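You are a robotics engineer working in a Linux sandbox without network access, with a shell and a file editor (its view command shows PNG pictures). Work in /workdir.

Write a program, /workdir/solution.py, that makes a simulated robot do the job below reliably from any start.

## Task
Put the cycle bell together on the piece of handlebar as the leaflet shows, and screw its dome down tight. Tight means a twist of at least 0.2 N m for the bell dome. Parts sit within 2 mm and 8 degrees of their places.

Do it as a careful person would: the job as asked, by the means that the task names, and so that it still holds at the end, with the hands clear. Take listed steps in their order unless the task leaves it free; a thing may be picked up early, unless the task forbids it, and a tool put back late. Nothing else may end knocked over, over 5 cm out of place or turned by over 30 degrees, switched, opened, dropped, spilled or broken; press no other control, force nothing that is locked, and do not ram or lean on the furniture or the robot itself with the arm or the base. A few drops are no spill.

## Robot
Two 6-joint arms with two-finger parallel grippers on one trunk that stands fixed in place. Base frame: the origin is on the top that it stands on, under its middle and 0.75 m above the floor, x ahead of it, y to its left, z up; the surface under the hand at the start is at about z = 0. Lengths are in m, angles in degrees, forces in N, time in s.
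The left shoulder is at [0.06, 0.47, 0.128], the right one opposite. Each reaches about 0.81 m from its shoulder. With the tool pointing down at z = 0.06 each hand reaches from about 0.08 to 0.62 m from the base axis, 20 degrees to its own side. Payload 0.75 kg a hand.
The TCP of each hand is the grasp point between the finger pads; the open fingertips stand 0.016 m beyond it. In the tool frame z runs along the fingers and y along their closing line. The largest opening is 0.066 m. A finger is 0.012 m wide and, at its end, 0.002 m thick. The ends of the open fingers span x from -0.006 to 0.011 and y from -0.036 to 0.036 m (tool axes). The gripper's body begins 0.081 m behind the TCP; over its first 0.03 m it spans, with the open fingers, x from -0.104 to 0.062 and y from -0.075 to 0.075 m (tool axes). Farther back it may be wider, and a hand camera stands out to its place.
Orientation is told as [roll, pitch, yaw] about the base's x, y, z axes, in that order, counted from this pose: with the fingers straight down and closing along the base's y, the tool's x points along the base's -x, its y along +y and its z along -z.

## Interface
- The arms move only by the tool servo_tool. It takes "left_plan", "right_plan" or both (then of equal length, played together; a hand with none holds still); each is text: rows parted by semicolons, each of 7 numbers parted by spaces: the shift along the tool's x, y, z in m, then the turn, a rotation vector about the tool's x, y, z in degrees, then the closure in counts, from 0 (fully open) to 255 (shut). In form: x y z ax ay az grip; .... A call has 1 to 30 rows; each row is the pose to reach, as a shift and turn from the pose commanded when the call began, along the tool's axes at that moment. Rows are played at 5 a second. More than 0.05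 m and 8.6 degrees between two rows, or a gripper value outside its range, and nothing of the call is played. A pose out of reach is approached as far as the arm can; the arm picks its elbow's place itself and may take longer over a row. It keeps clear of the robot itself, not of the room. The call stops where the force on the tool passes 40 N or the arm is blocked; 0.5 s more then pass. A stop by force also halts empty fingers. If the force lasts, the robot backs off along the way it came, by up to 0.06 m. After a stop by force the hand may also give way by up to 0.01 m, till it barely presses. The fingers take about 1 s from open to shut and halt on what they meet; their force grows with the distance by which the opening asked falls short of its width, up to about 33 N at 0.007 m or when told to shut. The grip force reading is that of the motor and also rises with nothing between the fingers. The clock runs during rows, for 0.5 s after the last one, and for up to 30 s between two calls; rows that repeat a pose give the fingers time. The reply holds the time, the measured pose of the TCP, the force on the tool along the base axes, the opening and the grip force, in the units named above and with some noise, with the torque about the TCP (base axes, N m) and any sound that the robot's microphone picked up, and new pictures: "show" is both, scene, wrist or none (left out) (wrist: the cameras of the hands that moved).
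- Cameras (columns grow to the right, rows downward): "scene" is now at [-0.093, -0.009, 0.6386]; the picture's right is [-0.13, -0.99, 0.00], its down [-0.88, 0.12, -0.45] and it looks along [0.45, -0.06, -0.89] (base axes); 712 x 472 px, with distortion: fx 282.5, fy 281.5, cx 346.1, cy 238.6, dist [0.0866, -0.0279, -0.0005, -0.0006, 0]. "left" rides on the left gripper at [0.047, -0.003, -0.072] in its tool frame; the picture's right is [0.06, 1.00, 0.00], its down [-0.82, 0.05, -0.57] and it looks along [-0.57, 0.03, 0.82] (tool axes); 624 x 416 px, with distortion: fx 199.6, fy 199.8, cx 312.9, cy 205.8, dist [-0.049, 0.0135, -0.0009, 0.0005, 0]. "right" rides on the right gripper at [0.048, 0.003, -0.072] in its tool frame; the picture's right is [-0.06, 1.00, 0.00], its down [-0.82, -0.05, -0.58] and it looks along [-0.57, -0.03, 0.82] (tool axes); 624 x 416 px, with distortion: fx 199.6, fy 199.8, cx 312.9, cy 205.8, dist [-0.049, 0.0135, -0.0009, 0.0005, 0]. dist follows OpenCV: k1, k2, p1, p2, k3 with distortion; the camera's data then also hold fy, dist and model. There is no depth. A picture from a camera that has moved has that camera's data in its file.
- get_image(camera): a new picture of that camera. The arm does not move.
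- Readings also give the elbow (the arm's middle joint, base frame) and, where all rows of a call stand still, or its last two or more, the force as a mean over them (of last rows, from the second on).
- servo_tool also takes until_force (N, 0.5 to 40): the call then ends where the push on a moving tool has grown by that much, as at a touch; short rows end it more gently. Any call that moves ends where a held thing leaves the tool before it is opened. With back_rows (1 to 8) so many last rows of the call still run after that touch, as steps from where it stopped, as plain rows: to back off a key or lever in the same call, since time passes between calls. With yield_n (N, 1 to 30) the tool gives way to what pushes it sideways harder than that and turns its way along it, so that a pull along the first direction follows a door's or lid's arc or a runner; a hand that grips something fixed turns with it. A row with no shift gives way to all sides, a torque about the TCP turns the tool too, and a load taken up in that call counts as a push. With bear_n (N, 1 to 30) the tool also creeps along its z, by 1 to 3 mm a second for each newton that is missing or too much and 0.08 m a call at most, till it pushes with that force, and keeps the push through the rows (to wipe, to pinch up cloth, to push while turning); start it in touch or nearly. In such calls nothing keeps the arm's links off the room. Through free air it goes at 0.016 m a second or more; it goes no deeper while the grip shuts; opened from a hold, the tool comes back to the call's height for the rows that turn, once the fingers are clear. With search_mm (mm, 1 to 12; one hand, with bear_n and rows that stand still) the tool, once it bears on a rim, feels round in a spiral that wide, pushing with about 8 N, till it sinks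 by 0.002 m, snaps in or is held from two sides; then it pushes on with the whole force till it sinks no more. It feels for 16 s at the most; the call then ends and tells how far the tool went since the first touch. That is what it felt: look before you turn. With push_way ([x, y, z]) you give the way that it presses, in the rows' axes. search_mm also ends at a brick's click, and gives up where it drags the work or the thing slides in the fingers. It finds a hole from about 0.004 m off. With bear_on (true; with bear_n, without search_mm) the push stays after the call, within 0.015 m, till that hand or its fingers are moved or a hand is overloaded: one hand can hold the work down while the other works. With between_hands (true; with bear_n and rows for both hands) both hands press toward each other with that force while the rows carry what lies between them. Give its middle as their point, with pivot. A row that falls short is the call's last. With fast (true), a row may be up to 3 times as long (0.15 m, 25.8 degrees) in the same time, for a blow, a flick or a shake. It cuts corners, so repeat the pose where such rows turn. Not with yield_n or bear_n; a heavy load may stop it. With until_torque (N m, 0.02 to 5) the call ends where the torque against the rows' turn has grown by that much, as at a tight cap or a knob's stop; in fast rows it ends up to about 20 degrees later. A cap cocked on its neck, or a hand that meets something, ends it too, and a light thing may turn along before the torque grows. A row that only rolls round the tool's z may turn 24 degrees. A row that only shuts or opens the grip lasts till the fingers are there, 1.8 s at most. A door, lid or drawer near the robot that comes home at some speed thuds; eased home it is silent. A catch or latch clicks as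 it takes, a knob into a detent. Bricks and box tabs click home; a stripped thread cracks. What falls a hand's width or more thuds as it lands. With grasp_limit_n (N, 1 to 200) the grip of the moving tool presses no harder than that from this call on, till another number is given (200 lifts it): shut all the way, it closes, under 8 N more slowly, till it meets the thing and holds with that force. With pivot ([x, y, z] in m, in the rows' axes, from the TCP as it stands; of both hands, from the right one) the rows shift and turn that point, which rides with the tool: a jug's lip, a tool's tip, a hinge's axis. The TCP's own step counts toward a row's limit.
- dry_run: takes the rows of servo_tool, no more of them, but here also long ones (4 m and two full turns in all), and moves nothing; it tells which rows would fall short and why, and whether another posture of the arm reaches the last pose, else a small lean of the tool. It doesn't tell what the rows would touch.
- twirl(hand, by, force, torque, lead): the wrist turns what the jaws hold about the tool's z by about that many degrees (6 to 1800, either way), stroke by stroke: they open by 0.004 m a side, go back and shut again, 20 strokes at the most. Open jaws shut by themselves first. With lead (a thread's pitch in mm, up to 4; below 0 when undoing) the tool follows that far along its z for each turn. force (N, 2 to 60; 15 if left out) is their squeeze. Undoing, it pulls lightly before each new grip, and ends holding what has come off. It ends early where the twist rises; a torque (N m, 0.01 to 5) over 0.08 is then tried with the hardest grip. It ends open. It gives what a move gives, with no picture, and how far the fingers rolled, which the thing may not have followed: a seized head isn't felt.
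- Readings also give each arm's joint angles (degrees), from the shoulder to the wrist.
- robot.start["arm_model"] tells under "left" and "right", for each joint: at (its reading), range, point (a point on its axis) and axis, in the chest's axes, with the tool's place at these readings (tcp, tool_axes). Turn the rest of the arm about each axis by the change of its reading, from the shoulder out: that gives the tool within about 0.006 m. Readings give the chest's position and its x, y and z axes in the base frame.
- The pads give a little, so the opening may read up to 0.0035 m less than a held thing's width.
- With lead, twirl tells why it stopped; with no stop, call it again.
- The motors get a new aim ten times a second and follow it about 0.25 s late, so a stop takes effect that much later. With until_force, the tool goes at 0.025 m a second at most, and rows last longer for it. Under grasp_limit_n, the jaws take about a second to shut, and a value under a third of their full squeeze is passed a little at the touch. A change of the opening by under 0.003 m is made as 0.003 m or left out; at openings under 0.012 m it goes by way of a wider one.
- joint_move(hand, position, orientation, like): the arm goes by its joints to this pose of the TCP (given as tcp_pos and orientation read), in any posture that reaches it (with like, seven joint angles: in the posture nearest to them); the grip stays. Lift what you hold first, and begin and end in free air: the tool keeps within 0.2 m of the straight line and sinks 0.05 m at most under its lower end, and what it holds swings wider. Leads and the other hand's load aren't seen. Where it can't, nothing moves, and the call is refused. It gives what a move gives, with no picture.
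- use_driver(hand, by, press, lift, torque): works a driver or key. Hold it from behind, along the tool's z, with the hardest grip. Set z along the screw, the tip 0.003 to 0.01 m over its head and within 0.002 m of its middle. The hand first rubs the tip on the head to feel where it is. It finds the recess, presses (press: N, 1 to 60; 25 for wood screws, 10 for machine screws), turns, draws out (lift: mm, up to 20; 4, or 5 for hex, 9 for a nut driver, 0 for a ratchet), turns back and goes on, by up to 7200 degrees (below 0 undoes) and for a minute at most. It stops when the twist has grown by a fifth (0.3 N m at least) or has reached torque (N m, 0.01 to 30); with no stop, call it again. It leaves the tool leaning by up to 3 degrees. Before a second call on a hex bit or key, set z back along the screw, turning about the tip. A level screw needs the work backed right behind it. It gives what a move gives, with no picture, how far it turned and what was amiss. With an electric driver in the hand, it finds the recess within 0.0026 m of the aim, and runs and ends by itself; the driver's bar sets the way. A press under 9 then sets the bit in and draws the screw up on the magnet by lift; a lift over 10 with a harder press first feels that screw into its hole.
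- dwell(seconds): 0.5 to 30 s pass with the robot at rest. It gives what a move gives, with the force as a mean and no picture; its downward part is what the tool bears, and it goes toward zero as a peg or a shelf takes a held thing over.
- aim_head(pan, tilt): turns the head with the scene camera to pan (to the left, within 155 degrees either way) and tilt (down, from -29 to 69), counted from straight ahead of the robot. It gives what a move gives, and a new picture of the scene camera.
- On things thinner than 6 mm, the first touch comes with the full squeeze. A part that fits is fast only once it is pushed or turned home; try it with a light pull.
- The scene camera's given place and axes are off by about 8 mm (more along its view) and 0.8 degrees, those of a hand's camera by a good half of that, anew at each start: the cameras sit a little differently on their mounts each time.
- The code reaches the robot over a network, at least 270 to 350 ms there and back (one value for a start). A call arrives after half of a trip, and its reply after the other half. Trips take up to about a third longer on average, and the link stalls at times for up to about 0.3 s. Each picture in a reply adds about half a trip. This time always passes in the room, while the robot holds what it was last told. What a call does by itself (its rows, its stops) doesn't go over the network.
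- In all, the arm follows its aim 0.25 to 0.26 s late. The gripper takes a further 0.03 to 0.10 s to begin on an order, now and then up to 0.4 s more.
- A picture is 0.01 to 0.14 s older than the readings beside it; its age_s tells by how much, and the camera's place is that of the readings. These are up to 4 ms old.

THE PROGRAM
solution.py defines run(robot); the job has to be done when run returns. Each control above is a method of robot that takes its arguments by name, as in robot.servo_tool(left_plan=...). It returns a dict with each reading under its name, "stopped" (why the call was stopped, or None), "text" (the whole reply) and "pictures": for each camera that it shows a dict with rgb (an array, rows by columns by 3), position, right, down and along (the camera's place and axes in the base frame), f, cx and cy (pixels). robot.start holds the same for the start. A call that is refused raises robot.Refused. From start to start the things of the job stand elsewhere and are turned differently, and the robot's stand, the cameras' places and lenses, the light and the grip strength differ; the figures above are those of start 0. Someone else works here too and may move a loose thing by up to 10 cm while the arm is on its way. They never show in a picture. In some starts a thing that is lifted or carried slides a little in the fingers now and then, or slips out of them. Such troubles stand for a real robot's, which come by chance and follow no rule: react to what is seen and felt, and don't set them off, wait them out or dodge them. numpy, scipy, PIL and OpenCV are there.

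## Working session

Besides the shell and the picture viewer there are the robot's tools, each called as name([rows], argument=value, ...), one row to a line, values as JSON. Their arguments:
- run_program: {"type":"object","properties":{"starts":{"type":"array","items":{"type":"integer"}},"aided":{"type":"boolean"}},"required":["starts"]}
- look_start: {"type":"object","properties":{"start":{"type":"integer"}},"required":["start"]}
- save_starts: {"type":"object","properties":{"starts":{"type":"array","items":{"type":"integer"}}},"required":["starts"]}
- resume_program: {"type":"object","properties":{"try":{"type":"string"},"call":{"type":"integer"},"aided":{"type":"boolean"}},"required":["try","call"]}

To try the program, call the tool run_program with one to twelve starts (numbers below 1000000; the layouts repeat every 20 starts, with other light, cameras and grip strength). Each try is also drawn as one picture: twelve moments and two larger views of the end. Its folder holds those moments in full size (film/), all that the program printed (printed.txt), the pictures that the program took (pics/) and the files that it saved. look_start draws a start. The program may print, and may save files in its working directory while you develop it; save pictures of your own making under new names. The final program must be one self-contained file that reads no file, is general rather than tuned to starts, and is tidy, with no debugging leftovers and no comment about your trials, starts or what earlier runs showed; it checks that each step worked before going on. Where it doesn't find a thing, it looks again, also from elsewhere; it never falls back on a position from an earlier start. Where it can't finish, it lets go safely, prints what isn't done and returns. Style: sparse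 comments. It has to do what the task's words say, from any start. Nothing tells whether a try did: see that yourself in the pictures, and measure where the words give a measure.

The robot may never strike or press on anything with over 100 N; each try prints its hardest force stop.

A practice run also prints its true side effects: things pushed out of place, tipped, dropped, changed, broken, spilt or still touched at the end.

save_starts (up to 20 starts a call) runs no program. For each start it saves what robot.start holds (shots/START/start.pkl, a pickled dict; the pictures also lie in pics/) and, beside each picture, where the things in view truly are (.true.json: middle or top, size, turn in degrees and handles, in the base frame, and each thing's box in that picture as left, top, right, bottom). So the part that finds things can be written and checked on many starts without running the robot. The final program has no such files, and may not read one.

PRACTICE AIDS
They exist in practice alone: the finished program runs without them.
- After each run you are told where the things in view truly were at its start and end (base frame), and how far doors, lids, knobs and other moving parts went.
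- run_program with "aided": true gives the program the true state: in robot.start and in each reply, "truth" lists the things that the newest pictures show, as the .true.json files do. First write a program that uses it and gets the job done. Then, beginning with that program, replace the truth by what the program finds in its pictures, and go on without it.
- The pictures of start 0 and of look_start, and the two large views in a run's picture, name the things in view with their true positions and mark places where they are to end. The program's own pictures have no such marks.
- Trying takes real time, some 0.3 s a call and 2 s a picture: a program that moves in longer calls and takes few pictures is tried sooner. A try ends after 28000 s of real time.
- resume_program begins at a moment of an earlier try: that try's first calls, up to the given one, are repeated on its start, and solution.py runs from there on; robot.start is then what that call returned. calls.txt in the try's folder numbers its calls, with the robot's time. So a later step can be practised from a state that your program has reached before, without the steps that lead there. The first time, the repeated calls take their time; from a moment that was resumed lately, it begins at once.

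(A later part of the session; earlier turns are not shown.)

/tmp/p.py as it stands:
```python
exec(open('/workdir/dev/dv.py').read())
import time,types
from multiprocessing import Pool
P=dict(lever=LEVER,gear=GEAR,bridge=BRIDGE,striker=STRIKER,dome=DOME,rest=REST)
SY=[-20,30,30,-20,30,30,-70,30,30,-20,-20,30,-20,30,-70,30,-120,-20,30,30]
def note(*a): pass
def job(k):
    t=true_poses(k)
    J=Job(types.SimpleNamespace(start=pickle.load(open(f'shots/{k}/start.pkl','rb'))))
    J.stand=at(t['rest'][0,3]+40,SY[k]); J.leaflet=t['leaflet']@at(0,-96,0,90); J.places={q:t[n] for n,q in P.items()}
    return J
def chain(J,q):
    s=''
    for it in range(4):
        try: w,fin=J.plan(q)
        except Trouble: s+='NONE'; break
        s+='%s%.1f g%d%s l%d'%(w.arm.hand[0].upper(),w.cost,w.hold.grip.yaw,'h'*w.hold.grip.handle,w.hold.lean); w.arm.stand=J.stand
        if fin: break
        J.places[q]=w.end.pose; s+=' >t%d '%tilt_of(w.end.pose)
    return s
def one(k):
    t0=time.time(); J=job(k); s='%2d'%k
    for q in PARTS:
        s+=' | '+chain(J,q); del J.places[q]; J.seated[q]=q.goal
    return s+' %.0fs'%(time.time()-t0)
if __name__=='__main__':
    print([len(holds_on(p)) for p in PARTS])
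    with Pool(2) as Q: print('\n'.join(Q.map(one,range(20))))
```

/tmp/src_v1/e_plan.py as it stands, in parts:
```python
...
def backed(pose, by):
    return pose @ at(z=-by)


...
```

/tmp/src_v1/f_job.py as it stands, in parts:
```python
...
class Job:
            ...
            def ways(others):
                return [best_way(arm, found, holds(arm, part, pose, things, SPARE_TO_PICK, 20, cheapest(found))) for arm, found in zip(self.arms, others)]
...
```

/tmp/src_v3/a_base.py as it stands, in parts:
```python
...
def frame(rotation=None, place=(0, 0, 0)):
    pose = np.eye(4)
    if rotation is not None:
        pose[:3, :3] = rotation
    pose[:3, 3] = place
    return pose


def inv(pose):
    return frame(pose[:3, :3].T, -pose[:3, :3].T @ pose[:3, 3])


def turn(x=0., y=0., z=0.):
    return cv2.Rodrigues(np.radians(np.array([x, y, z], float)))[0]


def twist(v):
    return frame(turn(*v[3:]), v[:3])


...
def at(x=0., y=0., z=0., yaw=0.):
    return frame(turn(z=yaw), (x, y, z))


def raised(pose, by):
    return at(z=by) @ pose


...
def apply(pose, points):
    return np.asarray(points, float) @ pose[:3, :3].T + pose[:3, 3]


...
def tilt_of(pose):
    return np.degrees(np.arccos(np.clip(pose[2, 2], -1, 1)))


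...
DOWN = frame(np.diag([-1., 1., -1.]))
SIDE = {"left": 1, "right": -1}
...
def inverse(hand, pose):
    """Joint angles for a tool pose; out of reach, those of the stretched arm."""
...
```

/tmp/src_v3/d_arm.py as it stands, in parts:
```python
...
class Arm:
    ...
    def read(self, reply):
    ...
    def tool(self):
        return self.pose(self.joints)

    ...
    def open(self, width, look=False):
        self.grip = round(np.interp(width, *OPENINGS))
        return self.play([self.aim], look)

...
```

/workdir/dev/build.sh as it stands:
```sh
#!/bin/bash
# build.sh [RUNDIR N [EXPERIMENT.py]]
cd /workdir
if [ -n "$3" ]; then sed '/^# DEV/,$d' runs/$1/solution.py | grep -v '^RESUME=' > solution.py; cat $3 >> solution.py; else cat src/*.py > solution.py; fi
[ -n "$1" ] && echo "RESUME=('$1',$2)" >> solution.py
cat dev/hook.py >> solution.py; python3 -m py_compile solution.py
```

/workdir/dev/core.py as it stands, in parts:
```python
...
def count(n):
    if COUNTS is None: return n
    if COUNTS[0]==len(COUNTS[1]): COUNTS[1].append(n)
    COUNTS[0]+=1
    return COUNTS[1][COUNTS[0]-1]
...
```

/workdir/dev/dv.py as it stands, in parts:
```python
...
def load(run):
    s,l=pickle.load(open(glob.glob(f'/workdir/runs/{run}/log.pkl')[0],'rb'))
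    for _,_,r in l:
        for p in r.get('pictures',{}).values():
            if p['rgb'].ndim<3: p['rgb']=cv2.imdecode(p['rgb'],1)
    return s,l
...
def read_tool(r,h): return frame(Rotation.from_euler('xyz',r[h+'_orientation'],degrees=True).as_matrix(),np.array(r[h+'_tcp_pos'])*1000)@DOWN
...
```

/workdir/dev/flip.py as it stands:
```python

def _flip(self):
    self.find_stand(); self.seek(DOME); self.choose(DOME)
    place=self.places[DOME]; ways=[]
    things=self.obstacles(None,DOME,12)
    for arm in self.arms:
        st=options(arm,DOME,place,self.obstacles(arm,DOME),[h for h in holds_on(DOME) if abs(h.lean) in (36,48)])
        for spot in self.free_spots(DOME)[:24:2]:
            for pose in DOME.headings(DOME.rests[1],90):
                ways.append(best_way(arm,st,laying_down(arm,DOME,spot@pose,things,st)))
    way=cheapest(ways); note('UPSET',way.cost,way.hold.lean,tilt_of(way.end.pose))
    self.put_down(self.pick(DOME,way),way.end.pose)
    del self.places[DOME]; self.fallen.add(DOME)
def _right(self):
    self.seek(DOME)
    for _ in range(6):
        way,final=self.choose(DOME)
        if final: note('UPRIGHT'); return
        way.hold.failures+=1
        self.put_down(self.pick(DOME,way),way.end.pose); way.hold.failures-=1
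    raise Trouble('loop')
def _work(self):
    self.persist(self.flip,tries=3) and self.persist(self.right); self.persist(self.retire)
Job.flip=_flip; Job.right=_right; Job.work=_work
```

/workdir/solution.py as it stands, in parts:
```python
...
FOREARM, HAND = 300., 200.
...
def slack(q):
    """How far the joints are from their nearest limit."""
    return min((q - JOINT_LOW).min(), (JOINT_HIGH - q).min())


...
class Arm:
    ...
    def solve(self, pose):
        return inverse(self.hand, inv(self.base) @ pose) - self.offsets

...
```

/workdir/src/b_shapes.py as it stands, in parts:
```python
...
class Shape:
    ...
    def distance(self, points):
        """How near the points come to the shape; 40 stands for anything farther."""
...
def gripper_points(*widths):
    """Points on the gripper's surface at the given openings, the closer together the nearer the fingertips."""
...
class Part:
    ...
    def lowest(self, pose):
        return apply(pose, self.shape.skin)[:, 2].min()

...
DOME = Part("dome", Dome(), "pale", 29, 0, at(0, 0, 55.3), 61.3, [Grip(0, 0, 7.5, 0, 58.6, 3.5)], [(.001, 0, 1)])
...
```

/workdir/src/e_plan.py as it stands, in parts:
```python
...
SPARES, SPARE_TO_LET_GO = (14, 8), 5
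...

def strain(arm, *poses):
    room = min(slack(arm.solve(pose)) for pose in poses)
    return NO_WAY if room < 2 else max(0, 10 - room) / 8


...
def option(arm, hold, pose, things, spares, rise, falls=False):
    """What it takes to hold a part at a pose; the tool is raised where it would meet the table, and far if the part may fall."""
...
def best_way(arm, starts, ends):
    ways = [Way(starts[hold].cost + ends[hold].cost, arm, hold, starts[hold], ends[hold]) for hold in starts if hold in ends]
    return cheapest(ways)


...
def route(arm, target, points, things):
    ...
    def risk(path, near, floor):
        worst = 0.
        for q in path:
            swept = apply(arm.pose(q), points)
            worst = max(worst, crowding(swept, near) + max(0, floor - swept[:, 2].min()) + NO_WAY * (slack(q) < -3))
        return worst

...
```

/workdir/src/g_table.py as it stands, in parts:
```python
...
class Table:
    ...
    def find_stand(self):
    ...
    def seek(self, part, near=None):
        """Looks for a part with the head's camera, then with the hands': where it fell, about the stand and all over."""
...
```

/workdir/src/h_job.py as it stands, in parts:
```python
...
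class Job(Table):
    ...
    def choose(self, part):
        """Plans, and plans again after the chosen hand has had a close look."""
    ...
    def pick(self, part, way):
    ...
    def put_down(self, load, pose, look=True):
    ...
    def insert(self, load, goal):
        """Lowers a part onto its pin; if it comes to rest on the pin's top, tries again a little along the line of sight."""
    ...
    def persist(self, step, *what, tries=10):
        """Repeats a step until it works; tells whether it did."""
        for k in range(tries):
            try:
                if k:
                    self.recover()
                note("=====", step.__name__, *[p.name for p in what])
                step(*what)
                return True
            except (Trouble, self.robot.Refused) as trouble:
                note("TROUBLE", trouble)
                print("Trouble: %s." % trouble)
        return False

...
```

run_program(starts=[300,301,302,305], aided=true)

```text
start 300: the program ran to its end; ended at 50 s after 15 calls; force stops 0; side effects: none; picture: runs/026_start300/film.png
truly, at the start (base frame, m): red thumb lever middle [0.385, 0.186, 0.008], turned -175.0 degrees; cream gear wheel middle [0.201, 0.15, 0.005], turned 69.0 degrees; blue gear bridge middle [0.416, -0.118, 0.003], turned -88.0 degrees; bell striker middle [0.354, -0.156, 0.011], turned -21.0 degrees; bell dome middle [0.306, 0.148, 0.015], turned -46.0 degrees; striker rest middle [0.335, -0.23, 0.01], turned -90.0 degrees; bell leaflet middle [0.644, -0.035, 0.133], turned -92.0 degrees
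truly, at the end (base frame, m): red thumb lever middle [0.385, 0.186, 0.008], turned -175.0 degrees; cream gear wheel middle [0.201, 0.15, 0.005], turned 69.0 degrees; blue gear bridge middle [0.416, -0.118, 0.003], turned -88.0 degrees; bell striker middle [0.354, -0.156, 0.011], turned -21.0 degrees; bell dome middle [0.306, 0.148, 0.015], turned -46.0 degrees; striker rest middle [0.335, -0.23, 0.01], turned -90.0 degrees; scrap tray middle [0.37, 0.52, 0.013], turned -90.0 degrees; bell leaflet middle [0.644, -0.035, 0.133], turned -92.0 degrees; new seal middle [0.28, 0.6, 0.007], turned -90.0 degrees
CRASH c)
         ~~~~^^^^^
  File "solution.py", line 1806, in _run
    try: _JOB[0].work()
         ~~~~~~~~~~~~^^
  File "solution.py", line 1837, in _work
    self.persist(self.flip,tries=3) and self.persist(self.right); self.persist(self.retire)
    ~~~~~~~~~~~~^^^^^^^^^^^^^^^^^^^
  File "solution.py", line 1738, in persist
    step(*what)
    ~~~~^^^^^^^
  File "solution.py", line 1825, in _flip
    way=cheapest(ways); note('UPSET',way.cost,way.hold.lean,tilt_of(way.end.pose))
                                              ^^^^^^^^^^^^^
AttributeError: 'NoneType' object has no attribute 'lean'

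calls 15 pics 10 t 49.8 cpu 11

start 301: the program ran to its end; ended at 48 s after 15 calls; force stops 0; side effects: none; picture: runs/026_start301/film.png
truly, at the start (base frame, m): red thumb lever middle [0.506, -0.05, 0.008], turned 2.0 degrees; cream gear wheel middle [0.32, 0.238, 0.005], turned 69.0 degrees; blue gear bridge middle [0.446, 0.026, 0.003], turned -48.0 degrees; bell striker middle [0.495, 0.073, 0.011], turned 44.0 degrees; bell dome middle [0.277, -0.063, 0.015], turned -24.0 degrees; striker rest middle [0.335, -0.18, 0.01], turned -90.0 degrees; bell leaflet middle [0.646, 0.118, 0.133], turned -91.0 degrees
truly, at the end (base frame, m): red thumb lever middle [0.506, -0.05, 0.008], turned 2.0 degrees; cream gear wheel middle [0.32, 0.238, 0.005], turned 69.0 degrees; blue gear bridge middle [0.446, 0.026, 0.003], turned -48.0 degrees; bell striker middle [0.495, 0.073, 0.011], turned 44.0 degrees; bell dome middle [0.277, -0.063, 0.015], turned -24.0 degrees; striker rest middle [0.335, -0.18, 0.01], turned -90.0 degrees; bell leaflet middle [0.646, 0.118, 0.133], turned -91.0 degrees
CRASH c)
         ~~~~^^^^^
  File "solution.py", line 1806, in _run
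    try: _JOB[0].work()
         ~~~~~~~~~~~~^^
  File "solution.py", line 1837, in _work
    self.persist(self.flip,tries=3) and self.persist(self.right); self.persist(self.retire)
    ~~~~~~~~~~~~^^^^^^^^^^^^^^^^^^^
  File "solution.py", line 1738, in persist
    step(*what)
    ~~~~^^^^^^^
  File "solution.py", line 1825, in _flip
    way=cheapest(ways); note('UPSET',way.cost,way.hold.lean,tilt_of(way.end.pose))
                                              ^^^^^^^^^^^^^
AttributeError: 'NoneType' object has no attribute 'lean'

calls 15 pics 10 t 47.9 cpu 11

start 302: the program ran to its end; ended at 51 s after 15 calls; force stops 0; side effects: none; picture: runs/026_start302/film.png
truly, at the start (base frame, m): red thumb lever middle [0.184, 0.078, 0.008], turned 133.0 degrees; cream gear wheel middle [0.404, 0.088, 0.005], turned -111.0 degrees; blue gear bridge middle [0.253, -0.1, 0.003], turned -110.0 degrees; bell striker middle [0.344, 0.172, 0.011], turned 21.0 degrees; bell dome middle [0.331, -0.267, 0.015], turned 38.0 degrees; striker rest middle [0.285, -0.18, 0.01], turned -90.0 degrees; bell leaflet middle [0.531, 0.069, 0.133], turned -91.0 degrees
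truly, at the end (base frame, m): red thumb lever middle [0.184, 0.078, 0.008], turned 133.0 degrees; cream gear wheel middle [0.404, 0.088, 0.005], turned -111.0 degrees; blue gear bridge middle [0.253, -0.1, 0.003], turned -110.0 degrees; bell striker middle [0.344, 0.172, 0.011], turned 21.0 degrees; bell dome middle [0.331, -0.267, 0.015], turned 38.0 degrees; striker rest middle [0.285, -0.18, 0.01], turned -90.0 degrees; scrap tray middle [0.32, 0.57, 0.013], turned -90.0 degrees; cracked seal middle [0.415, 0.64, 0.007], turned -90.0 degrees; new seal middle [0.23, 0.65, 0.007], turned -90.0 degrees; bell leaflet middle [0.531, 0.069, 0.133], turned -91.0 degrees
CRASH c)
         ~~~~^^^^^
  File "solution.py", line 1806, in _run
    try: _JOB[0].work()
         ~~~~~~~~~~~~^^
  File "solution.py", line 1837, in _work
    self.persist(self.flip,tries=3) and self.persist(self.right); self.persist(self.retire)
    ~~~~~~~~~~~~^^^^^^^^^^^^^^^^^^^
  File "solution.py", line 1738, in persist
    step(*what)
    ~~~~^^^^^^^
  File "solution.py", line 1825, in _flip
    way=cheapest(ways); note('UPSET',way.cost,way.hold.lean,tilt_of(way.end.pose))
                                              ^^^^^^^^^^^^^
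AttributeError: 'NoneType' object has no attribute 'lean'

calls 15 pics 10 t 51.0 cpu 13

start 305: the program ran to its end; ended at 49 s after 15 calls; force stops 0; side effects: none; picture: runs/026_start305/film.png
truly, at the start (base frame, m): red thumb lever middle [0.407, 0.059, 0.008], turned -5.0 degrees; cream gear wheel middle [0.24, 0.069, 0.005], turned -100.0 degrees; blue gear bridge middle [0.362, -0.057, 0.003], turned -71.0 degrees; bell striker middle [0.423, -0.075, 0.011], turned -3.0 degrees; bell dome middle [0.134, 0.086, 0.015], turned -131.0 degrees; striker rest middle [0.285, -0.18, 0.01], turned -90.0 degrees; bell leaflet middle [0.566, -0.061, 0.133], turned -91.0 degrees
truly, at the end (base frame, m): red thumb lever middle [0.407, 0.059, 0.008], turned -5.0 degrees; cream gear wheel middle [0.24, 0.069, 0.005], turned -100.0 degrees; blue gear bridge middle [0.362, -0.057, 0.003], turned -71.0 degrees; bell striker middle [0.423, -0.075, 0.011], turned -3.0 degrees; bell dome middle [0.134, 0.086, 0.015], turned -131.0 degrees; striker rest middle [0.285, -0.18, 0.01], turned -90.0 degrees; bell leaflet middle [0.566, -0.061, 0.133], turned -91.0 degrees
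CRASH c)
         ~~~~^^^^^
  File "solution.py", line 1806, in _run
    try: _JOB[0].work()
         ~~~~~~~~~~~~^^
  File "solution.py", line 1837, in _work
    self.persist(self.flip,tries=3) and self.persist(self.right); self.persist(self.retire)
    ~~~~~~~~~~~~^^^^^^^^^^^^^^^^^^^
  File "solution.py", line 1738, in persist
    step(*what)
    ~~~~^^^^^^^
  File "solution.py", line 1825, in _flip
    way=cheapest(ways); note('UPSET',way.cost,way.hold.lean,tilt_of(way.end.pose))
                                              ^^^^^^^^^^^^^
AttributeError: 'NoneType' object has no attribute 'lean'

calls 15 pics 10 t 48.3 cpu 13
```

```bash
cd /workdir && python3 - <<'E'
s=open('dev/flip.py').read()
a=s.index("            for pose in DOME.headings"); b=s.index("    way=cheapest")
s=s[:a]+"""            for hold in st:
              for yaw in range(0,360,60):
                pose=spot@at(yaw=yaw)@frame(turn(y=lean))@DOWN@inv(hold.pose); pose=frame(pose[:3,:3],spot[:3,3]); pose=raised(pose,-DOME.lowest(pose))
                if tilt_of(pose)>100: ways.append(best_way(arm,st,{hold:option(arm,hold,pose,things,SPARES,20,True)}))
"""+s[b:]
s=s.replace("ways=[]","ways=[]; lean=82")
open('dev/flip.py','w').write(s)
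E
cat > /tmp/t.py <<'E'
exec(open('/tmp/p.py').read().split("def one")[0])
src=open('/workdir/dev/flip.py').read().replace("self.find_stand(); self.seek(DOME); self.choose(DOME)","pass").replace("    self.put_down(self.pick(DOME,way),way.end.pose)\n    del","    print(way.cost,way.hold.lean,tilt_of(way.end.pose),(way.end.tool[2,[0,2,3]]))\n    del")
exec(src)
for k in (0,1): job(k).flip()
E
python3 /tmp/t.py
```

```text
101.52344883963778 -36 118.00000000000001 [ 0.99 -0.14 27.69]
101.59549942174064 -36 118.00000000000001 [ 0.99 -0.14 27.69]
```

```bash
cd /workdir && sed -i 's/lean=82/lean=-82/' dev/flip.py && python3 /tmp/t.py && sed -i 's/except (Trouble, self.robot.Refused) as trouble:/except Exception as trouble:/; s/note("TROUBLE", trouble)/note("TROUBLE", trouble if isinstance(trouble, Trouble) else "CRASH " + _tb.format_exc())/' src/h_job.py && dev/build.sh; cat dev/flip.py >> solution.py
```

```text
19.391040029478635 36 118.00000000000001 [-0.99 -0.14 62.49]
19.383388208679197 36 118.00000000000001 [-0.99 -0.14 62.49]
```

run_program(starts=[300,301,302,305], aided=true)

```text
start 300: the program ran to its end; ended at 290 s after 85 calls; force stops 0; side effects: none; picture: runs/027_start300/film.png
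truly, at the start (base frame, m): red thumb lever middle [0.385, 0.186, 0.008], turned -175.0 degrees; cream gear wheel middle [0.201, 0.15, 0.005], turned 69.0 degrees; blue gear bridge middle [0.416, -0.118, 0.003], turned -88.0 degrees; bell striker middle [0.354, -0.156, 0.011], turned -21.0 degrees; bell dome middle [0.306, 0.148, 0.015], turned -46.0 degrees; striker rest middle [0.335, -0.23, 0.01], turned -90.0 degrees; bell leaflet middle [0.644, -0.035, 0.133], turned -92.0 degrees
truly, at the end (base frame, m): red thumb lever middle [0.385, 0.186, 0.008], turned -175.0 degrees; cream gear wheel middle [0.201, 0.15, 0.005], turned 69.0 degrees; blue gear bridge middle [0.416, -0.118, 0.003], turned -88.0 degrees; bell striker middle [0.354, -0.156, 0.011], turned -21.0 degrees; bell dome middle [0.167, -0.03, 0.015], turned -114.0 degrees; striker rest middle [0.335, -0.23, 0.01], turned -90.0 degrees; scrap tray middle [0.37, 0.52, 0.013], turned -90.0 degrees; new seal middle [0.28, 0.6, 0.007], turned -90.0 degrees; cracked seal middle [0.465, 0.59, 0.007], turned -90.0 degrees
Trouble: the dome is not where it was seen.
calls 85 pics 38 t 289.6 cpu 54

start 301: the program ran to its end; ended at 395 s after 117 calls; force stops 0; side effects: none; picture: runs/027_start301/film.png
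truly, at the start (base frame, m): red thumb lever middle [0.506, -0.05, 0.008], turned 2.0 degrees; cream gear wheel middle [0.32, 0.238, 0.005], turned 69.0 degrees; blue gear bridge middle [0.446, 0.026, 0.003], turned -48.0 degrees; bell striker middle [0.495, 0.073, 0.011], turned 44.0 degrees; bell dome middle [0.277, -0.063, 0.015], turned -24.0 degrees; striker rest middle [0.335, -0.18, 0.01], turned -90.0 degrees; bell leaflet middle [0.646, 0.118, 0.133], turned -91.0 degrees
truly, at the end (base frame, m): red thumb lever middle [0.506, -0.05, 0.008], turned 2.0 degrees; cream gear wheel middle [0.32, 0.238, 0.005], turned 69.0 degrees; blue gear bridge middle [0.446, 0.026, 0.003], turned -48.0 degrees; bell striker middle [0.495, 0.073, 0.011], turned 44.0 degrees; bell dome middle [0.201, 0.057, 0.015], turned 40.0 degrees; striker rest middle [0.335, -0.18, 0.01], turned -90.0 degrees; scrap tray middle [0.37, 0.57, 0.013], turned -90.0 degrees; new seal middle [0.28, 0.65, 0.007], turned -90.0 degrees; cracked seal middle [0.465, 0.64, 0.007], turned -90.0 degrees; bell leaflet middle [0.646, 0.118, 0.133], turned -91.0 degrees
Trouble: the dome is not where it was seen.
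calls 117 pics 46 t 394.6 cpu 69

start 302: the program ran to its end; ended at 222 s after 72 calls; force stops 0; side effects: none; picture: runs/027_start302/film.png
truly, at the start (base frame, m): red thumb lever middle [0.184, 0.078, 0.008], turned 133.0 degrees; cream gear wheel middle [0.404, 0.088, 0.005], turned -111.0 degrees; blue gear bridge middle [0.253, -0.1, 0.003], turned -110.0 degrees; bell striker middle [0.344, 0.172, 0.011], turned 21.0 degrees; bell dome middle [0.331, -0.267, 0.015], turned 38.0 degrees; striker rest middle [0.285, -0.18, 0.01], turned -90.0 degrees; bell leaflet middle [0.531, 0.069, 0.133], turned -91.0 degrees
truly, at the end (base frame, m): red thumb lever middle [0.184, 0.078, 0.008], turned 133.0 degrees; cream gear wheel middle [0.404, 0.088, 0.005], turned -111.0 degrees; blue gear bridge middle [0.253, -0.1, 0.003], turned -110.0 degrees; bell striker middle [0.344, 0.172, 0.011], turned 21.0 degrees; bell dome middle [0.226, 0.234, 0.015], turned 59.0 degrees; striker rest middle [0.285, -0.18, 0.01], turned -90.0 degrees; scrap tray middle [0.32, 0.57, 0.013], turned -90.0 degrees; cracked seal middle [0.415, 0.64, 0.007], turned -90.0 degrees; new seal middle [0.23, 0.65, 0.007], turned -90.0 degrees; bell leaflet middle [0.531, 0.069, 0.133], turned -91.0 degrees
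Trouble: the right hand was stopped on its way.
Trouble: the right hand was stopped on its way.
Trouble: the right hand was stopped on its way.
Trouble: the right hand was stopped on its way.
Trouble: the right hand was stopped on its way.
Trouble: the right hand was stopped on its way.
Trouble: the right hand was stopped on its way.
Trouble: the right hand was stopped on its way.
Trouble: the right hand was stopped on its way.
Trouble: the right hand was stopped on its way.
calls 72 pics 24 t 221.3 cpu 42

start 305: the program ran to its end; ended at 381 s after 112 calls; force stops 0; side effects: none; picture: runs/027_start305/film.png
truly, at the start (base frame, m): red thumb lever middle [0.407, 0.059, 0.008], turned -5.0 degrees; cream gear wheel middle [0.24, 0.069, 0.005], turned -100.0 degrees; blue gear bridge middle [0.362, -0.057, 0.003], turned -71.0 degrees; bell striker middle [0.423, -0.075, 0.011], turned -3.0 degrees; bell dome middle [0.134, 0.086, 0.015], turned -131.0 degrees; striker rest middle [0.285, -0.18, 0.01], turned -90.0 degrees; bell leaflet middle [0.566, -0.061, 0.133], turned -91.0 degrees
truly, at the end (base frame, m): red thumb lever middle [0.407, 0.059, 0.008], turned -5.0 degrees; cream gear wheel middle [0.24, 0.069, 0.005], turned -100.0 degrees; blue gear bridge middle [0.362, -0.057, 0.003], turned -71.0 degrees; bell striker middle [0.423, -0.075, 0.011], turned -3.0 degrees; bell dome middle [0.12, -0.008, 0.015], turned -94.0 degrees; scrap tray middle [0.32, 0.57, 0.013], turned -90.0 degrees; striker rest middle [0.285, -0.18, 0.01], turned -90.0 degrees; cracked seal middle [0.415, 0.64, 0.007], turned -90.0 degrees; new seal middle [0.23, 0.65, 0.007], turned -90.0 degrees; bell leaflet middle [0.566, -0.061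, 0.133], turned -91.0 degrees
Trouble: the right hand was stopped on its way.
Trouble: the dome is not where it was seen.
calls 112 pics 47 t 381.0 cpu 78
```

```bash
cd /workdir && cat > dev/tilts.py <<'E'
import sys,glob,pickle,numpy as np
for d in sorted(glob.glob('/workdir/runs/%s*'%sys.argv[1])):
    s,l=pickle.load(open(d+'/log.pkl','rb')); last=None; out=[]
    for i,(n,k,r) in enumerate(l):
        for t in r.get('truth') or []:
            if sys.argv[2] in t['name']:
                v=(tuple(np.round(np.array(t['centre'])*1000).astype(int).tolist()),t.get('tilt',0))
                if last is None or abs(v[1]-last[1])>8 or np.linalg.norm(np.subtract(v[0],last[0]))>25: out.append('%d:%s t%d'%(i+1,','.join(map(str,v[0])),v[1])); last=v
    print(d[-12:],' | '.join(out))
E
python3 dev/tilts.py 027 dome; for s in 301 302 305; do echo; grep -v "sees \(str\|thumb\|gear\)\|calib\|  at \|stand \[" runs/027_start$s/notes.txt | sed -n '/UPSET/,$p' | cut -c1-150 | awk '!/held/' | head -44; done
```

```text
027_start300 1:306,148,15 t0 | 23:313,141,50 t69 | 24:256,2,69 t119 | 32:233,0,15 t180 | 40:286,54,15 t180 | 59:208,-16,135 t123 | 60:118,-37,131 t50 | 61:118,-36,76 t50 | 65:167,-30,15 t0
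027_start301 1:277,-63,15 t0 | 34:277,-10,74 t100 | 35:251,31,69 t117 | 42:238,29,15 t177 | 62:109,33,63 t106 | 63:116,-44,73 t50 | 67:63,-62,15 t170 | 68:64,-60,15 t180 | 90:114,29,105 t95 | 91:152,67,73 t53 | 95:201,57,15 t0
027_start302 1:331,-267,15 t0 | 23:263,-165,111 t46 | 24:124,-3,138 t118 | 25:125,-1,72 t118 | 29:147,-41,15 t180 | 47:149,15,192 t146 | 48:156,170,204 t60 | 49:166,188,88 t53 | 69:226,234,15 t179
027_start305 1:134,86,15 t0 | 24:79,24,91 t55 | 25:170,-118,77 t116 | 30:179,-101,15 t178 | 57:179,-1,199 t130 | 58:207,157,190 t51 | 59:208,157,155 t51 | 61:215,150,119 t122 | 62:204,153,39 t178 | 83:187,27,153 t110 | 84:123,-95,106 t50 | 85:123,-94,72 t50 | 89:160,-77,15 t0 | 96:120,-8,15 t0

[15] UPSET 19.39 36 118.00
[28]   refit [0.29 0.52 0.4 ] -0.67 0.86 at [278.2  -57.6    0.36]
[29]   refit [ 0.18 -0.52 -0.16] -0.16 0.79 at [278.38 -58.12   0.2 ]
[32]   width 58.00 32.80 miss [-0.18  0.04  0.08]
[37] REPLY right hand out of reach, approached as far as the arm can row 2 (row 2: the arm would meet the robot's body; short by 0.003 m and 0.0 degre
[38] REPLY right hand out of reach, approached as far as the arm can row 1 (row 1: the arm would meet the robot's body; short by 0.003 m and 0.0 degre
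[39] REPLY right hand out of reach, approached as far as the arm can row 1 (row 1: the arm would meet the robot's body; short by 0.003 m and 0.0 degre
[40] REPLY right hand out of reach, approached as far as the arm can row 1 (row 1: the arm would meet the robot's body; short by 0.003 m and 0.0 degre
[40]   down 7.85 36.28 117.81 [0.9, -3.1, 1.4]
[43] REPLY right hand out of reach, approached as far as the arm can row 8 (row 8: the arm would meet the robot's body; short by 0.004 m and 0.0 degre
[43] ===== _right
[46]   sees dome 0.83 [239.9   35.27  28.99] -20.13 179.94 moved inf
[49]   first look 0.80 [240.09  31.96  26.91] 123.79 179.89 -2.09
[52]   examined 2 0.91 [238.87  33.95  30.05] 147.79 179.58 1.05
[52]  plan left RELAY to tilt 50 41.59 (0, 0, 7.5, 0, 58.6, 3.5, 0, False, 0) lean -132 open 65.60 costs 2.10 35.47 [130.21 -33.6 ]
[56]   refit [-1.72 -0.07 -1.15] -67.73 0.93 at [237.15  33.87  28.9 ]
[57]   refit [ 0.61  0.03 -0.31] -64.15 0.94 at [237.76  33.91  28.59]
[60]   width 57.50 32.90 miss [ 0.92  0.06 -0.83]
[63]    SLID
[65]   down -0.59 27.19 50.47 [-2.7, 5.7, 1.1]
[74]   sees dome 0.71 [ 66.11 -58.49  28.9 ] -7.96 179.94 moved 68.37
[74]   first look 0.74 [ 66.02 -58.53  27.91] -117.11 179.86 -1.09
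[79]   examined 2 0.70 [ 66.41 -56.59  28.09] -156.94 178.92 -0.93
[79]  plan right RELAY to tilt 49 43.40 (0, 0, 7.5, 0, 58.6, 3.5, 0, False, 0) lean -132 open 65.60 costs 3.91 35.47 [164.67  67.3 ]
[84]   refit [-3.49 -0.33 -0.84] -65.82 0.73 at [ 62.92 -56.92  27.25]
[85]   refit [1.39 0.61 1.2 ] 20.21 0.76 at [ 64.3  -56.3   28.45]
[88]   width 58.00 32.50 miss [-0.64 -0.02 -1.53]
[93]   down -2.17 29.63 50.06 [-2.7, -4.2, 2.2]
[101]   first look 0.32 [157.76  74.57   0.09] -0.31 0.02 0.08
[104]   examined 2 0.26 [140.94  76.08  26.81] -111.14 169.72 -2.85
[104] TROUBLE the dome is not where it was seen
[106] ===== _right
[109]   sees dome 0.52 [218.28  57.06  29.  ] -61.53 179.94 moved inf
[112]   sees dome 0.82 [203.47  61.51   0.16] 3.42 0.00 moved 15.47
[112]   first look 0.84 [203.42  61.61   0.87] 4.12 0.04 0.84
[115]   examined 2 0.70 [202.8   61.73  -0.18] -6.13 0.19 -0.27
[115]  plan left final 0.03 (0, 0, 7.5, 0, 58.6, 3.5, 0, False, 0) lean 0 open 65.60 costs 0.02 0.01 [377.33  33.57]
[115] UPRIGHT
[115] ===== retire

[15] UPSET 19.42 36 118.00
[17]   refit [ 0.43 -0.13 -0.12] -0.25 0.69 at [ 337.13 -278.18   -0.08]
[18]   refit [-0.4  -0.14  0.32] -0.99 0.76 at [ 336.72 -278.32    0.24]
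[21]   width 58.10 32.90 miss [-0.03 -0.1  -2.24]
[27]   down 0.15 29.06 118.01 [-0.8, -1.8, 2.8]
[30] ===== _right
[33]   sees dome 0.48 [148.48 -73.49  29.01] 87.26 179.94 moved inf
[36]   sees dome 0.58 [157.87 -40.88  -0.04] -0.53 0.00 moved 33.93
[36]   first look 0.82 [153.85 -46.14  26.66] 127.48 179.86 -2.34
[39]   examined 2 0.85 [152.47 -49.    29.78] 76.28 179.53 0.78
[39]  plan right RELAY to tilt 49 41.60 (0, 0, 7.5, 0, 58.6, 3.5, 0, False, 0) lean -132 open 65.60 costs 2.11 35.48 [156.18 171.18]
[41]   refit [-0.46  1.39 -0.68] 100.26 0.71 at [152.01 -47.61  29.1 ]
[42]   refit [-1.08  1.16 -0.08] 3.47 0.80 at [150.93 -46.45  29.02]
[45]   width 57.30 32.50 miss [ 0.28 -0.09 -0.63]
[49] REPLY right hand out of reach, approached as far as the arm can row 16 (row 16: the arm would meet the robot's body; short by 0.007 m and 1.0 deg
[49] TROUBLE the right hand was stopped on its way
[50] REPLY right hand out of reach, approached as far as the arm can row 1 (row 1: the arm would meet the robot's body; short by 0.004 m and 1.0 degre
[51] REPLY right hand out of reach, approached as far as the arm can row 3 (row 3: the arm would meet the robot's body; short by 0.009 m and 0.0 degre
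[51] TROUBLE the right hand was stopped on its way
[53] REPLY right hand out of reach, approached as far as the arm can row 3 (row 3: the arm would meet the robot's body; short by 0.015 m and 1.0 degre
[53] TROUBLE the right hand was stopped on its way
[54] REPLY right hand out of reach, approached as far as the arm can row 1 (row 1: the arm would meet the robot's body; short by 0.004 m and 0.0 degre
[55] REPLY right hand out of reach, approached as far as the arm can row 3 (row 3: the arm would meet the robot's body; short by 0.018 m and 1.0 degre
[55] TROUBLE the right hand was stopped on its way
[57] REPLY right hand out of reach, approached as far as the arm can row 3 (row 3: the arm would meet the robot's body; short by 0.018 m and 1.0 degre
[57] TROUBLE the right hand was stopped on its way
[59] REPLY right hand out of reach, approached as far as the arm can row 3 (row 3: the arm would meet the robot's body; short by 0.018 m and 0.0 degre
[59] TROUBLE the right hand was stopped on its way
[60] REPLY right hand out of reach, approached as far as the arm can row 1 (row 1: the arm would meet the robot's body; short by 0.004 m and 1.0 degre
[61] REPLY right hand out of reach, approached as far as the arm can row 3 (row 3: the arm would meet the robot's body; short by 0.018 m and 0.0 degre
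[61] TROUBLE the right hand was stopped on its way
[62] REPLY right hand out of reach, approached as far as the arm can row 1 (row 1: the arm would meet the robot's body; short by 0.003 m and 1.0 degre
[63] REPLY right hand out of reach, approached as far as the arm can row 3 (row 3: the arm would meet the robot's body; short by 0.018 m and 0.0 degre
[63] TROUBLE the right hand was stopped on its way
[64] REPLY right hand out of reach, approached as far as the arm can row 1 (row 1: the arm would meet the robot's body; short by 0.004 m and 1.0 degre
[65] REPLY right hand out of reach, approached as far as the arm can row 3 (row 3: the arm would meet the robot's body; short by 0.019 m and 0.0 degre
[65] TROUBLE the right hand was stopped on its way
[66] REPLY right hand out of reach, approached as far as the arm can row 1 (row 1: the arm would meet the robot's body; short by 0.004 m and 1.0 degre
[67] REPLY right hand out of reach, approached as far as the arm can row 3 (row 3: the arm would meet the robot's body; short by 0.018 m and 0.0 degre
[67] TROUBLE the right hand was stopped on its way
[67] ===== retire
[68] REPLY right hand out of reach, approached as far as the arm can row 1 (row 1: the arm would meet the robot's body; short by 0.004 m and 1.0 degre

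[15] UPSET 19.36 36 118.00
[17]   refit [ 0.24 -1.83 -2.2 ] -0.05 0.66 at [127.38  73.    -2.4 ]
[18]   refit [0.   0.34 0.53] 1.86 0.63 at [127.38  73.33  -1.87]
[22]   width 57.10 20.50 miss [0.31 0.08 0.83]
[28]   down -0.19 25.63 118.15 [-2.0, 4.3, 1.4]
[31] ===== _right
[34]   sees dome 0.60 [ 169.75 -123.55   29.  ] 95.24 179.94 moved inf
[45]   sees dome 0.82 [ 175.34 -113.5    29.15] -47.66 179.95 moved 11.50
[45]   first look 0.80 [ 175.8  -113.17   28.54] 44.76 179.85 -0.46
[48]   examined 2 0.83 [ 175.32 -113.87   29.77] -174.18 179.56 0.77
[48]  plan right RELAY to tilt 49 41.78 (0, 0, 7.5, 0, 58.6, 3.5, 0, False, 0) lean -132 open 65.60 costs 2.30 35.46 [190.33 137.3 ]
[50]   refit [-0.91 -1.59 -1.46] 8.64 0.92 at [ 174.4  -115.46   28.31]
[51]   refit [ 0.45 -0.1  -0.18] -21.51 0.95 at [ 174.85 -115.56   28.13]
[55]   width 58.10 20.30 miss [-0.82  0.06 -0.78]
[59] REPLY right hand out of reach, approached as far as the arm can row 4 (row 4: the arm would meet the robot's body; short by 0.011 m and 0.0 degre
[59] TROUBLE the right hand was stopped on its way
[65]   down -1.56 1.44 179.59 [0.8, -0.8, -0.3]
[68] ===== _right
[71]   sees dome 0.76 [200.7  141.55  29.01] 34.36 179.94 moved 5.71
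[73]   sees dome 0.56 [195.43 140.1   28.9 ] 17.34 179.94 moved 5.46
[73]   first look 0.88 [195.5 138.2  25.5] 7.11 169.88 -4.15
[75]   examined 2 0.87 [194.6  142.61  28.9 ] 89.68 179.92 -0.10
[75]  plan left RELAY to tilt 49 43.81 (0, 0, 7.5, 0, 58.6, 3.5, 0, False, 0) lean -132 open 65.60 costs 3.33 36.46 [ 129.67 -102.3 ]
[77]   refit [ 2.58 -3.92  1.19] -123.14 0.89 at [197.19 138.69  30.08]
[78]   refit [-0.28  0.08 -0.18] -22.14 0.91 at [196.91 138.77  29.9 ]
[81]   width 58.20 19.90 miss [ 0.32 -0.   -1.47]
[87]   down -0.61 27.95 50.42 [-2.9, 5.9, 1.4]
[95]   sees dome 0.61 [154.9  -90.42  -0.13] 2.50 0.00 moved 27.12
[95]   first look 0.87 [154.26 -89.54  -3.14] 3.39 12.29 -9.34
[98]   examined 2 0.21 [137.68 -83.38   0.69] 1.26 0.09 0.65
[98] TROUBLE the dome is not where it was seen
[100] ===== _right
[104]   sees dome 0.44 [115.51 -26.    -0.  ] -0.30 0.00 moved inf
[107]   sees dome 0.67 [113.39 -23.05  -0.13] 4.53 0.00 moved 3.63
[107]   first look 0.74 [113.38 -22.99  -1.41] 4.25 0.10 -1.46
[110]   examined 2 0.75 [113.86 -23.14   0.68] -2.11 0.32 0.52
[110]  plan left final 0.04 (0, 0, 7.5, 0, 58.6, 3.5, 0, False, 0) lean 0 open 65.60 costs 0.03 0.01 [318.47  20.65]
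[110] UPRIGHT
[110] ===== retire
```

```bash
cd /workdir && grep -l "meet the robot" runs/*/notes.txt | tr '\n' ' '; cat > /tmp/body.py <<'E'
import sys; sys.path.insert(0,'/workdir/dev')
from dv import *
import subprocess
for f in subprocess.getoutput('grep -l "meet the robot" /workdir/runs/*/notes.txt').split():
    s,l=pickle.load(open(f.replace('notes.txt','log.pkl'),'rb')); n=0
    for i,(_,k,r) in enumerate(l):
        if 'meet the robot' in r.get('text','') and n<2:
            h='left' if 'left_plan' in k else 'right'; n+=1
            T=read_tool(r,h); q=inverse(h,T)
            print(f[14:26],i+1,h,'tcp',T[:3,3].round(),'z',T[:3,2],'x',T[:3,0],'wrist',(T[:3,3]-200*T[:3,2]).round(),'q',q.round())
E
python3 /tmp/body.py
```

```text
runs/027_start300/notes.txt runs/027_start301/notes.txt runs/027_start302/notes.txt runs/027_start305/notes.txt 027_start300 27 left tcp [252.   3.  74.] z [ 0.99  0.02 -0.13] x [-0.13 -0.01 -0.99] wrist [ 54.   0. 101.] q [ -91.   43.   89.   83.   86. -133.]
027_start300 28 left tcp [252.   3.  74.] z [ 0.99  0.02 -0.13] x [-0.13 -0.01 -0.99] wrist [ 54.   0. 101.] q [ -91.   44.   89.   83.   86. -133.]
027_start301 37 right tcp [245.  30.  73.] z [ 0.99 -0.01 -0.15] x [-0.15  0.05 -0.99] wrist [ 47.  32. 102.] q [ 91.  48.  79. -82.  86. 130.]
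027_start301 38 right tcp [245.  30.  73.] z [ 0.99 -0.01 -0.15] x [-0.15  0.05 -0.99] wrist [ 47.  32. 102.] q [ 91.  48.  79. -82.  86. 130.]
027_start302 49 right tcp [178. 169.  94.] z [ 0.73  0.66 -0.19] x [-0.13 -0.13 -0.98] wrist [ 31.  38. 131.] q [  93.   46.   77. -103.   52.  123.]
027_start302 50 right tcp [178. 169.  94.] z [ 0.73  0.66 -0.19] x [-0.13 -0.13 -0.98] wrist [ 31.  38. 131.] q [  93.   46.   77. -103.   52.  123.]
027_start305 59 right tcp [174. 159. 161.] z [ 0.85  0.52 -0.12] x [-0.05 -0.15 -0.99] wrist [  5.  55. 184.] q [ 96.  44.  69. -94.  64. 107.]
```

```bash
cd /workdir && cat > /tmp/knock.py <<'E'
import sys; sys.path.insert(0,'/workdir/dev')
from dv import *
for run,calls,c in (('027_start305',range(90,98),(160,-77)),('027_start300',range(34,41),(233,0)),('025_start224',range(269,272),(299,-83))):
    s,l=load(run)
    for i in calls:
        n,k,r=l[i-1]
        for h in SIDE:
            if h+'_plan' in k:
                T=read_tool(next(x[2] for x in l[i-2::-1] if h+'_tcp_pos' in x[2]),h)
                rows=[np.array(x.split(),float) for x in k[h+'_plan'].split(';')]
                d=min(DOME.shape.distance(apply(inv(at(*c))@T@twist(np.r_[v[:3]*1000,v[3:6]]),gripper_points(66))) for v in rows)
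                print(run[-3:],i,h,'d %.0f'%d,read_tool(r,h)[:3,3].round(),end=' | ')
    print()
E
python3 /tmp/knock.py
```

```text
305 90 left d 21 [152. -89.  71.] | 305 91 left d 30 [330. 152. 184.] | 305 92 left d 40 [356. 384. 227.] | 305 93 right d 40 [ 339. -362.  235.] | 305 94 right d 40 [127. -92. 130.] | 305 95 right d 40 [127. -91. 130.] | 305 96 right d 15 [160. -70.  62.] | 305 97 right d 40 [161. -72.  84.] | 
300 34 left d 15 [355. 353. 203.] | 300 35 left d 40 [346. 368. 224.] | 300 37 left d 40 [344. 369. 223.] | 300 38 left d 40 [269.  34. 133.] | 300 39 left d 40 [236.   1. 116.] | 300 40 left d 18 [233.   1.  67.] | 
224 269 right d 40 [ 335. -372.  234.] | 224 270 right d 40 [308. -79. 117.] | 224 271 right d 16 [295. -73.  66.] | 
```

```bash
cd /workdir && cat > dev/ed.py <<'E'
def edit(p,*pairs):
    p='/workdir/'+p; s=open(p).read()
    for a,b in pairs:
        assert s.count(a)==1,(s.count(a),a)
        s=s.replace(a,b)
    open(p,'w').write(s)
E
python3 - <<'E'
import sys; sys.path.insert(0,'/workdir/dev')
from ed import edit
edit('src/e_plan.py',
("""def strain(arm, *poses):
    room = min(slack(arm.solve(pose)) for pose in poses)
""",'''def room_for(arm, q):
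    """How far the joints are from their limits, or the wrist from the mast."""
    x, y, z = backed(arm.pose(q), HAND)[:3, 3]
    return min(slack(q), np.hypot(x + .3 * z, y) / 2 - 50)


def strain(arm, *poses):
    room = min(room_for(arm, arm.solve(pose)) for pose in poses)
'''),
("NO_WAY * (slack(q) < -3)","NO_WAY * (room_for(arm, q) < -3)"))
E
OMP_NUM_THREADS=1 python3 /tmp/p.py; dev/build.sh; cat dev/flip.py >> solution.py
```

```text
[276, 30, 210, 77, 30]
 0 | L3.5 g0 l-12 | L3.7 g0 l-12 | R4.0 g90 l0 | R1.9 g90 l0 | L1.0 g0 l-12 6s
 1 | R4.9 g180 l12 | L1.6 g0 l0 | L3.8 g90 l0 | L6.0 g90 l-12 | L0.0 g0 l0 5s
 2 | R2.7 g180 l0 | L3.2 g0 l0 | R2.7 g90 l0 | L1.9 g90 l0 | R0.5 g0 l0 6s
 3 | L3.1 g180 l0 | L0.5 g0 l0 | L6.2 g90 l12 | R3.0 g90 l0 | R0.0 g0 l0 7s
 4 | L2.7 g180 l0 | R3.0 g0 l12 | R5.9 g90 l-12 | L2.4 g90 l0 | L0.0 g0 l0 5s
 5 | L2.7 g180 l0 | L0.5 g0 l0 | R7.9 g0 l0 >t0 R2.5 g90 l0 | R3.0 g90 l0 | L0.0 g0 l0 8s
 6 | R2.9 g180 l0 | R0.8 g0 l0 | R2.8 g90 l0 | R2.1 g90 l0 | R0.0 g0 l0 6s
 7 | L2.9 g180 l0 | L0.5 g0 l0 | R6.9 g90 l-12 | R4.5 g90 l12 | L0.0 g0 l0 6s
 8 | L2.8 g180 l0 | R2.9 g0 l12 | R10.5 g90 l24 >t0 L2.7 g90 l0 | L3.4 g90 l-12 | L0.0 g0 l0 7s
 9 | L5.0 g340 l-12 | R1.8 g0 l0 | R2.5 g90 l0 | R2.0 g90 l0 | R0.0 g0 l0 6s
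10 | R2.8 g180 l0 | L1.6 g0 l0 | R8.0 g0 l12 | R3.2 g90 l0 | R0.0 g0 l0 7s
11 | L2.8 g180 l0 | L1.7 g0 l12 | L2.9 g90 l0 | L3.6 g90 l0 | L0.0 g0 l0 7s
12 | R2.8 g180 l0 | R0.8 g0 l0 | R2.6 g90 l0 | R1.9 g90 l0 | L1.0 g0 l0 7s
13 | L2.9 g180 l0 | R1.9 g0 l0 | L2.9 g90 l0 | L2.0 g90 l0 | L0.1 g0 l0 7s
14 | R3.2 g180 l0 | R0.9 g0 l0 | R13.4 g0 l12 | R4.4 g90 l12 | R0.2 g0 l0 8s
15 | L2.7 g180 l0 | L0.8 g0 l0 | R3.6 g90 l0 | L2.0 g90 l0 | L0.0 g0 l0 7s
16 | R4.1 g180 l12 | R4.8 g0 l36 | R2.5 g90 l0 | R1.9 g90 l0 | R0.0 g0 l0 5s
17 | R2.9 g180 l0 | L5.1 g0 l-12 | R2.5 g90 l0 | L3.6 g90 l12 | R0.0 g0 l0 8s
18 | R4.7 g20 l0 | R0.8 g0 l0 | R2.6 g90 l0 | R2.0 g90 l0 | R0.0 g0 l0 8s
19 | L3.1 g180 l0 | L0.8 g0 l0 | L3.2 g90 l0 | R9.3 g0 l12 >t0 L2.1 g90 l0 | L0.0 g0 l0 9s
```

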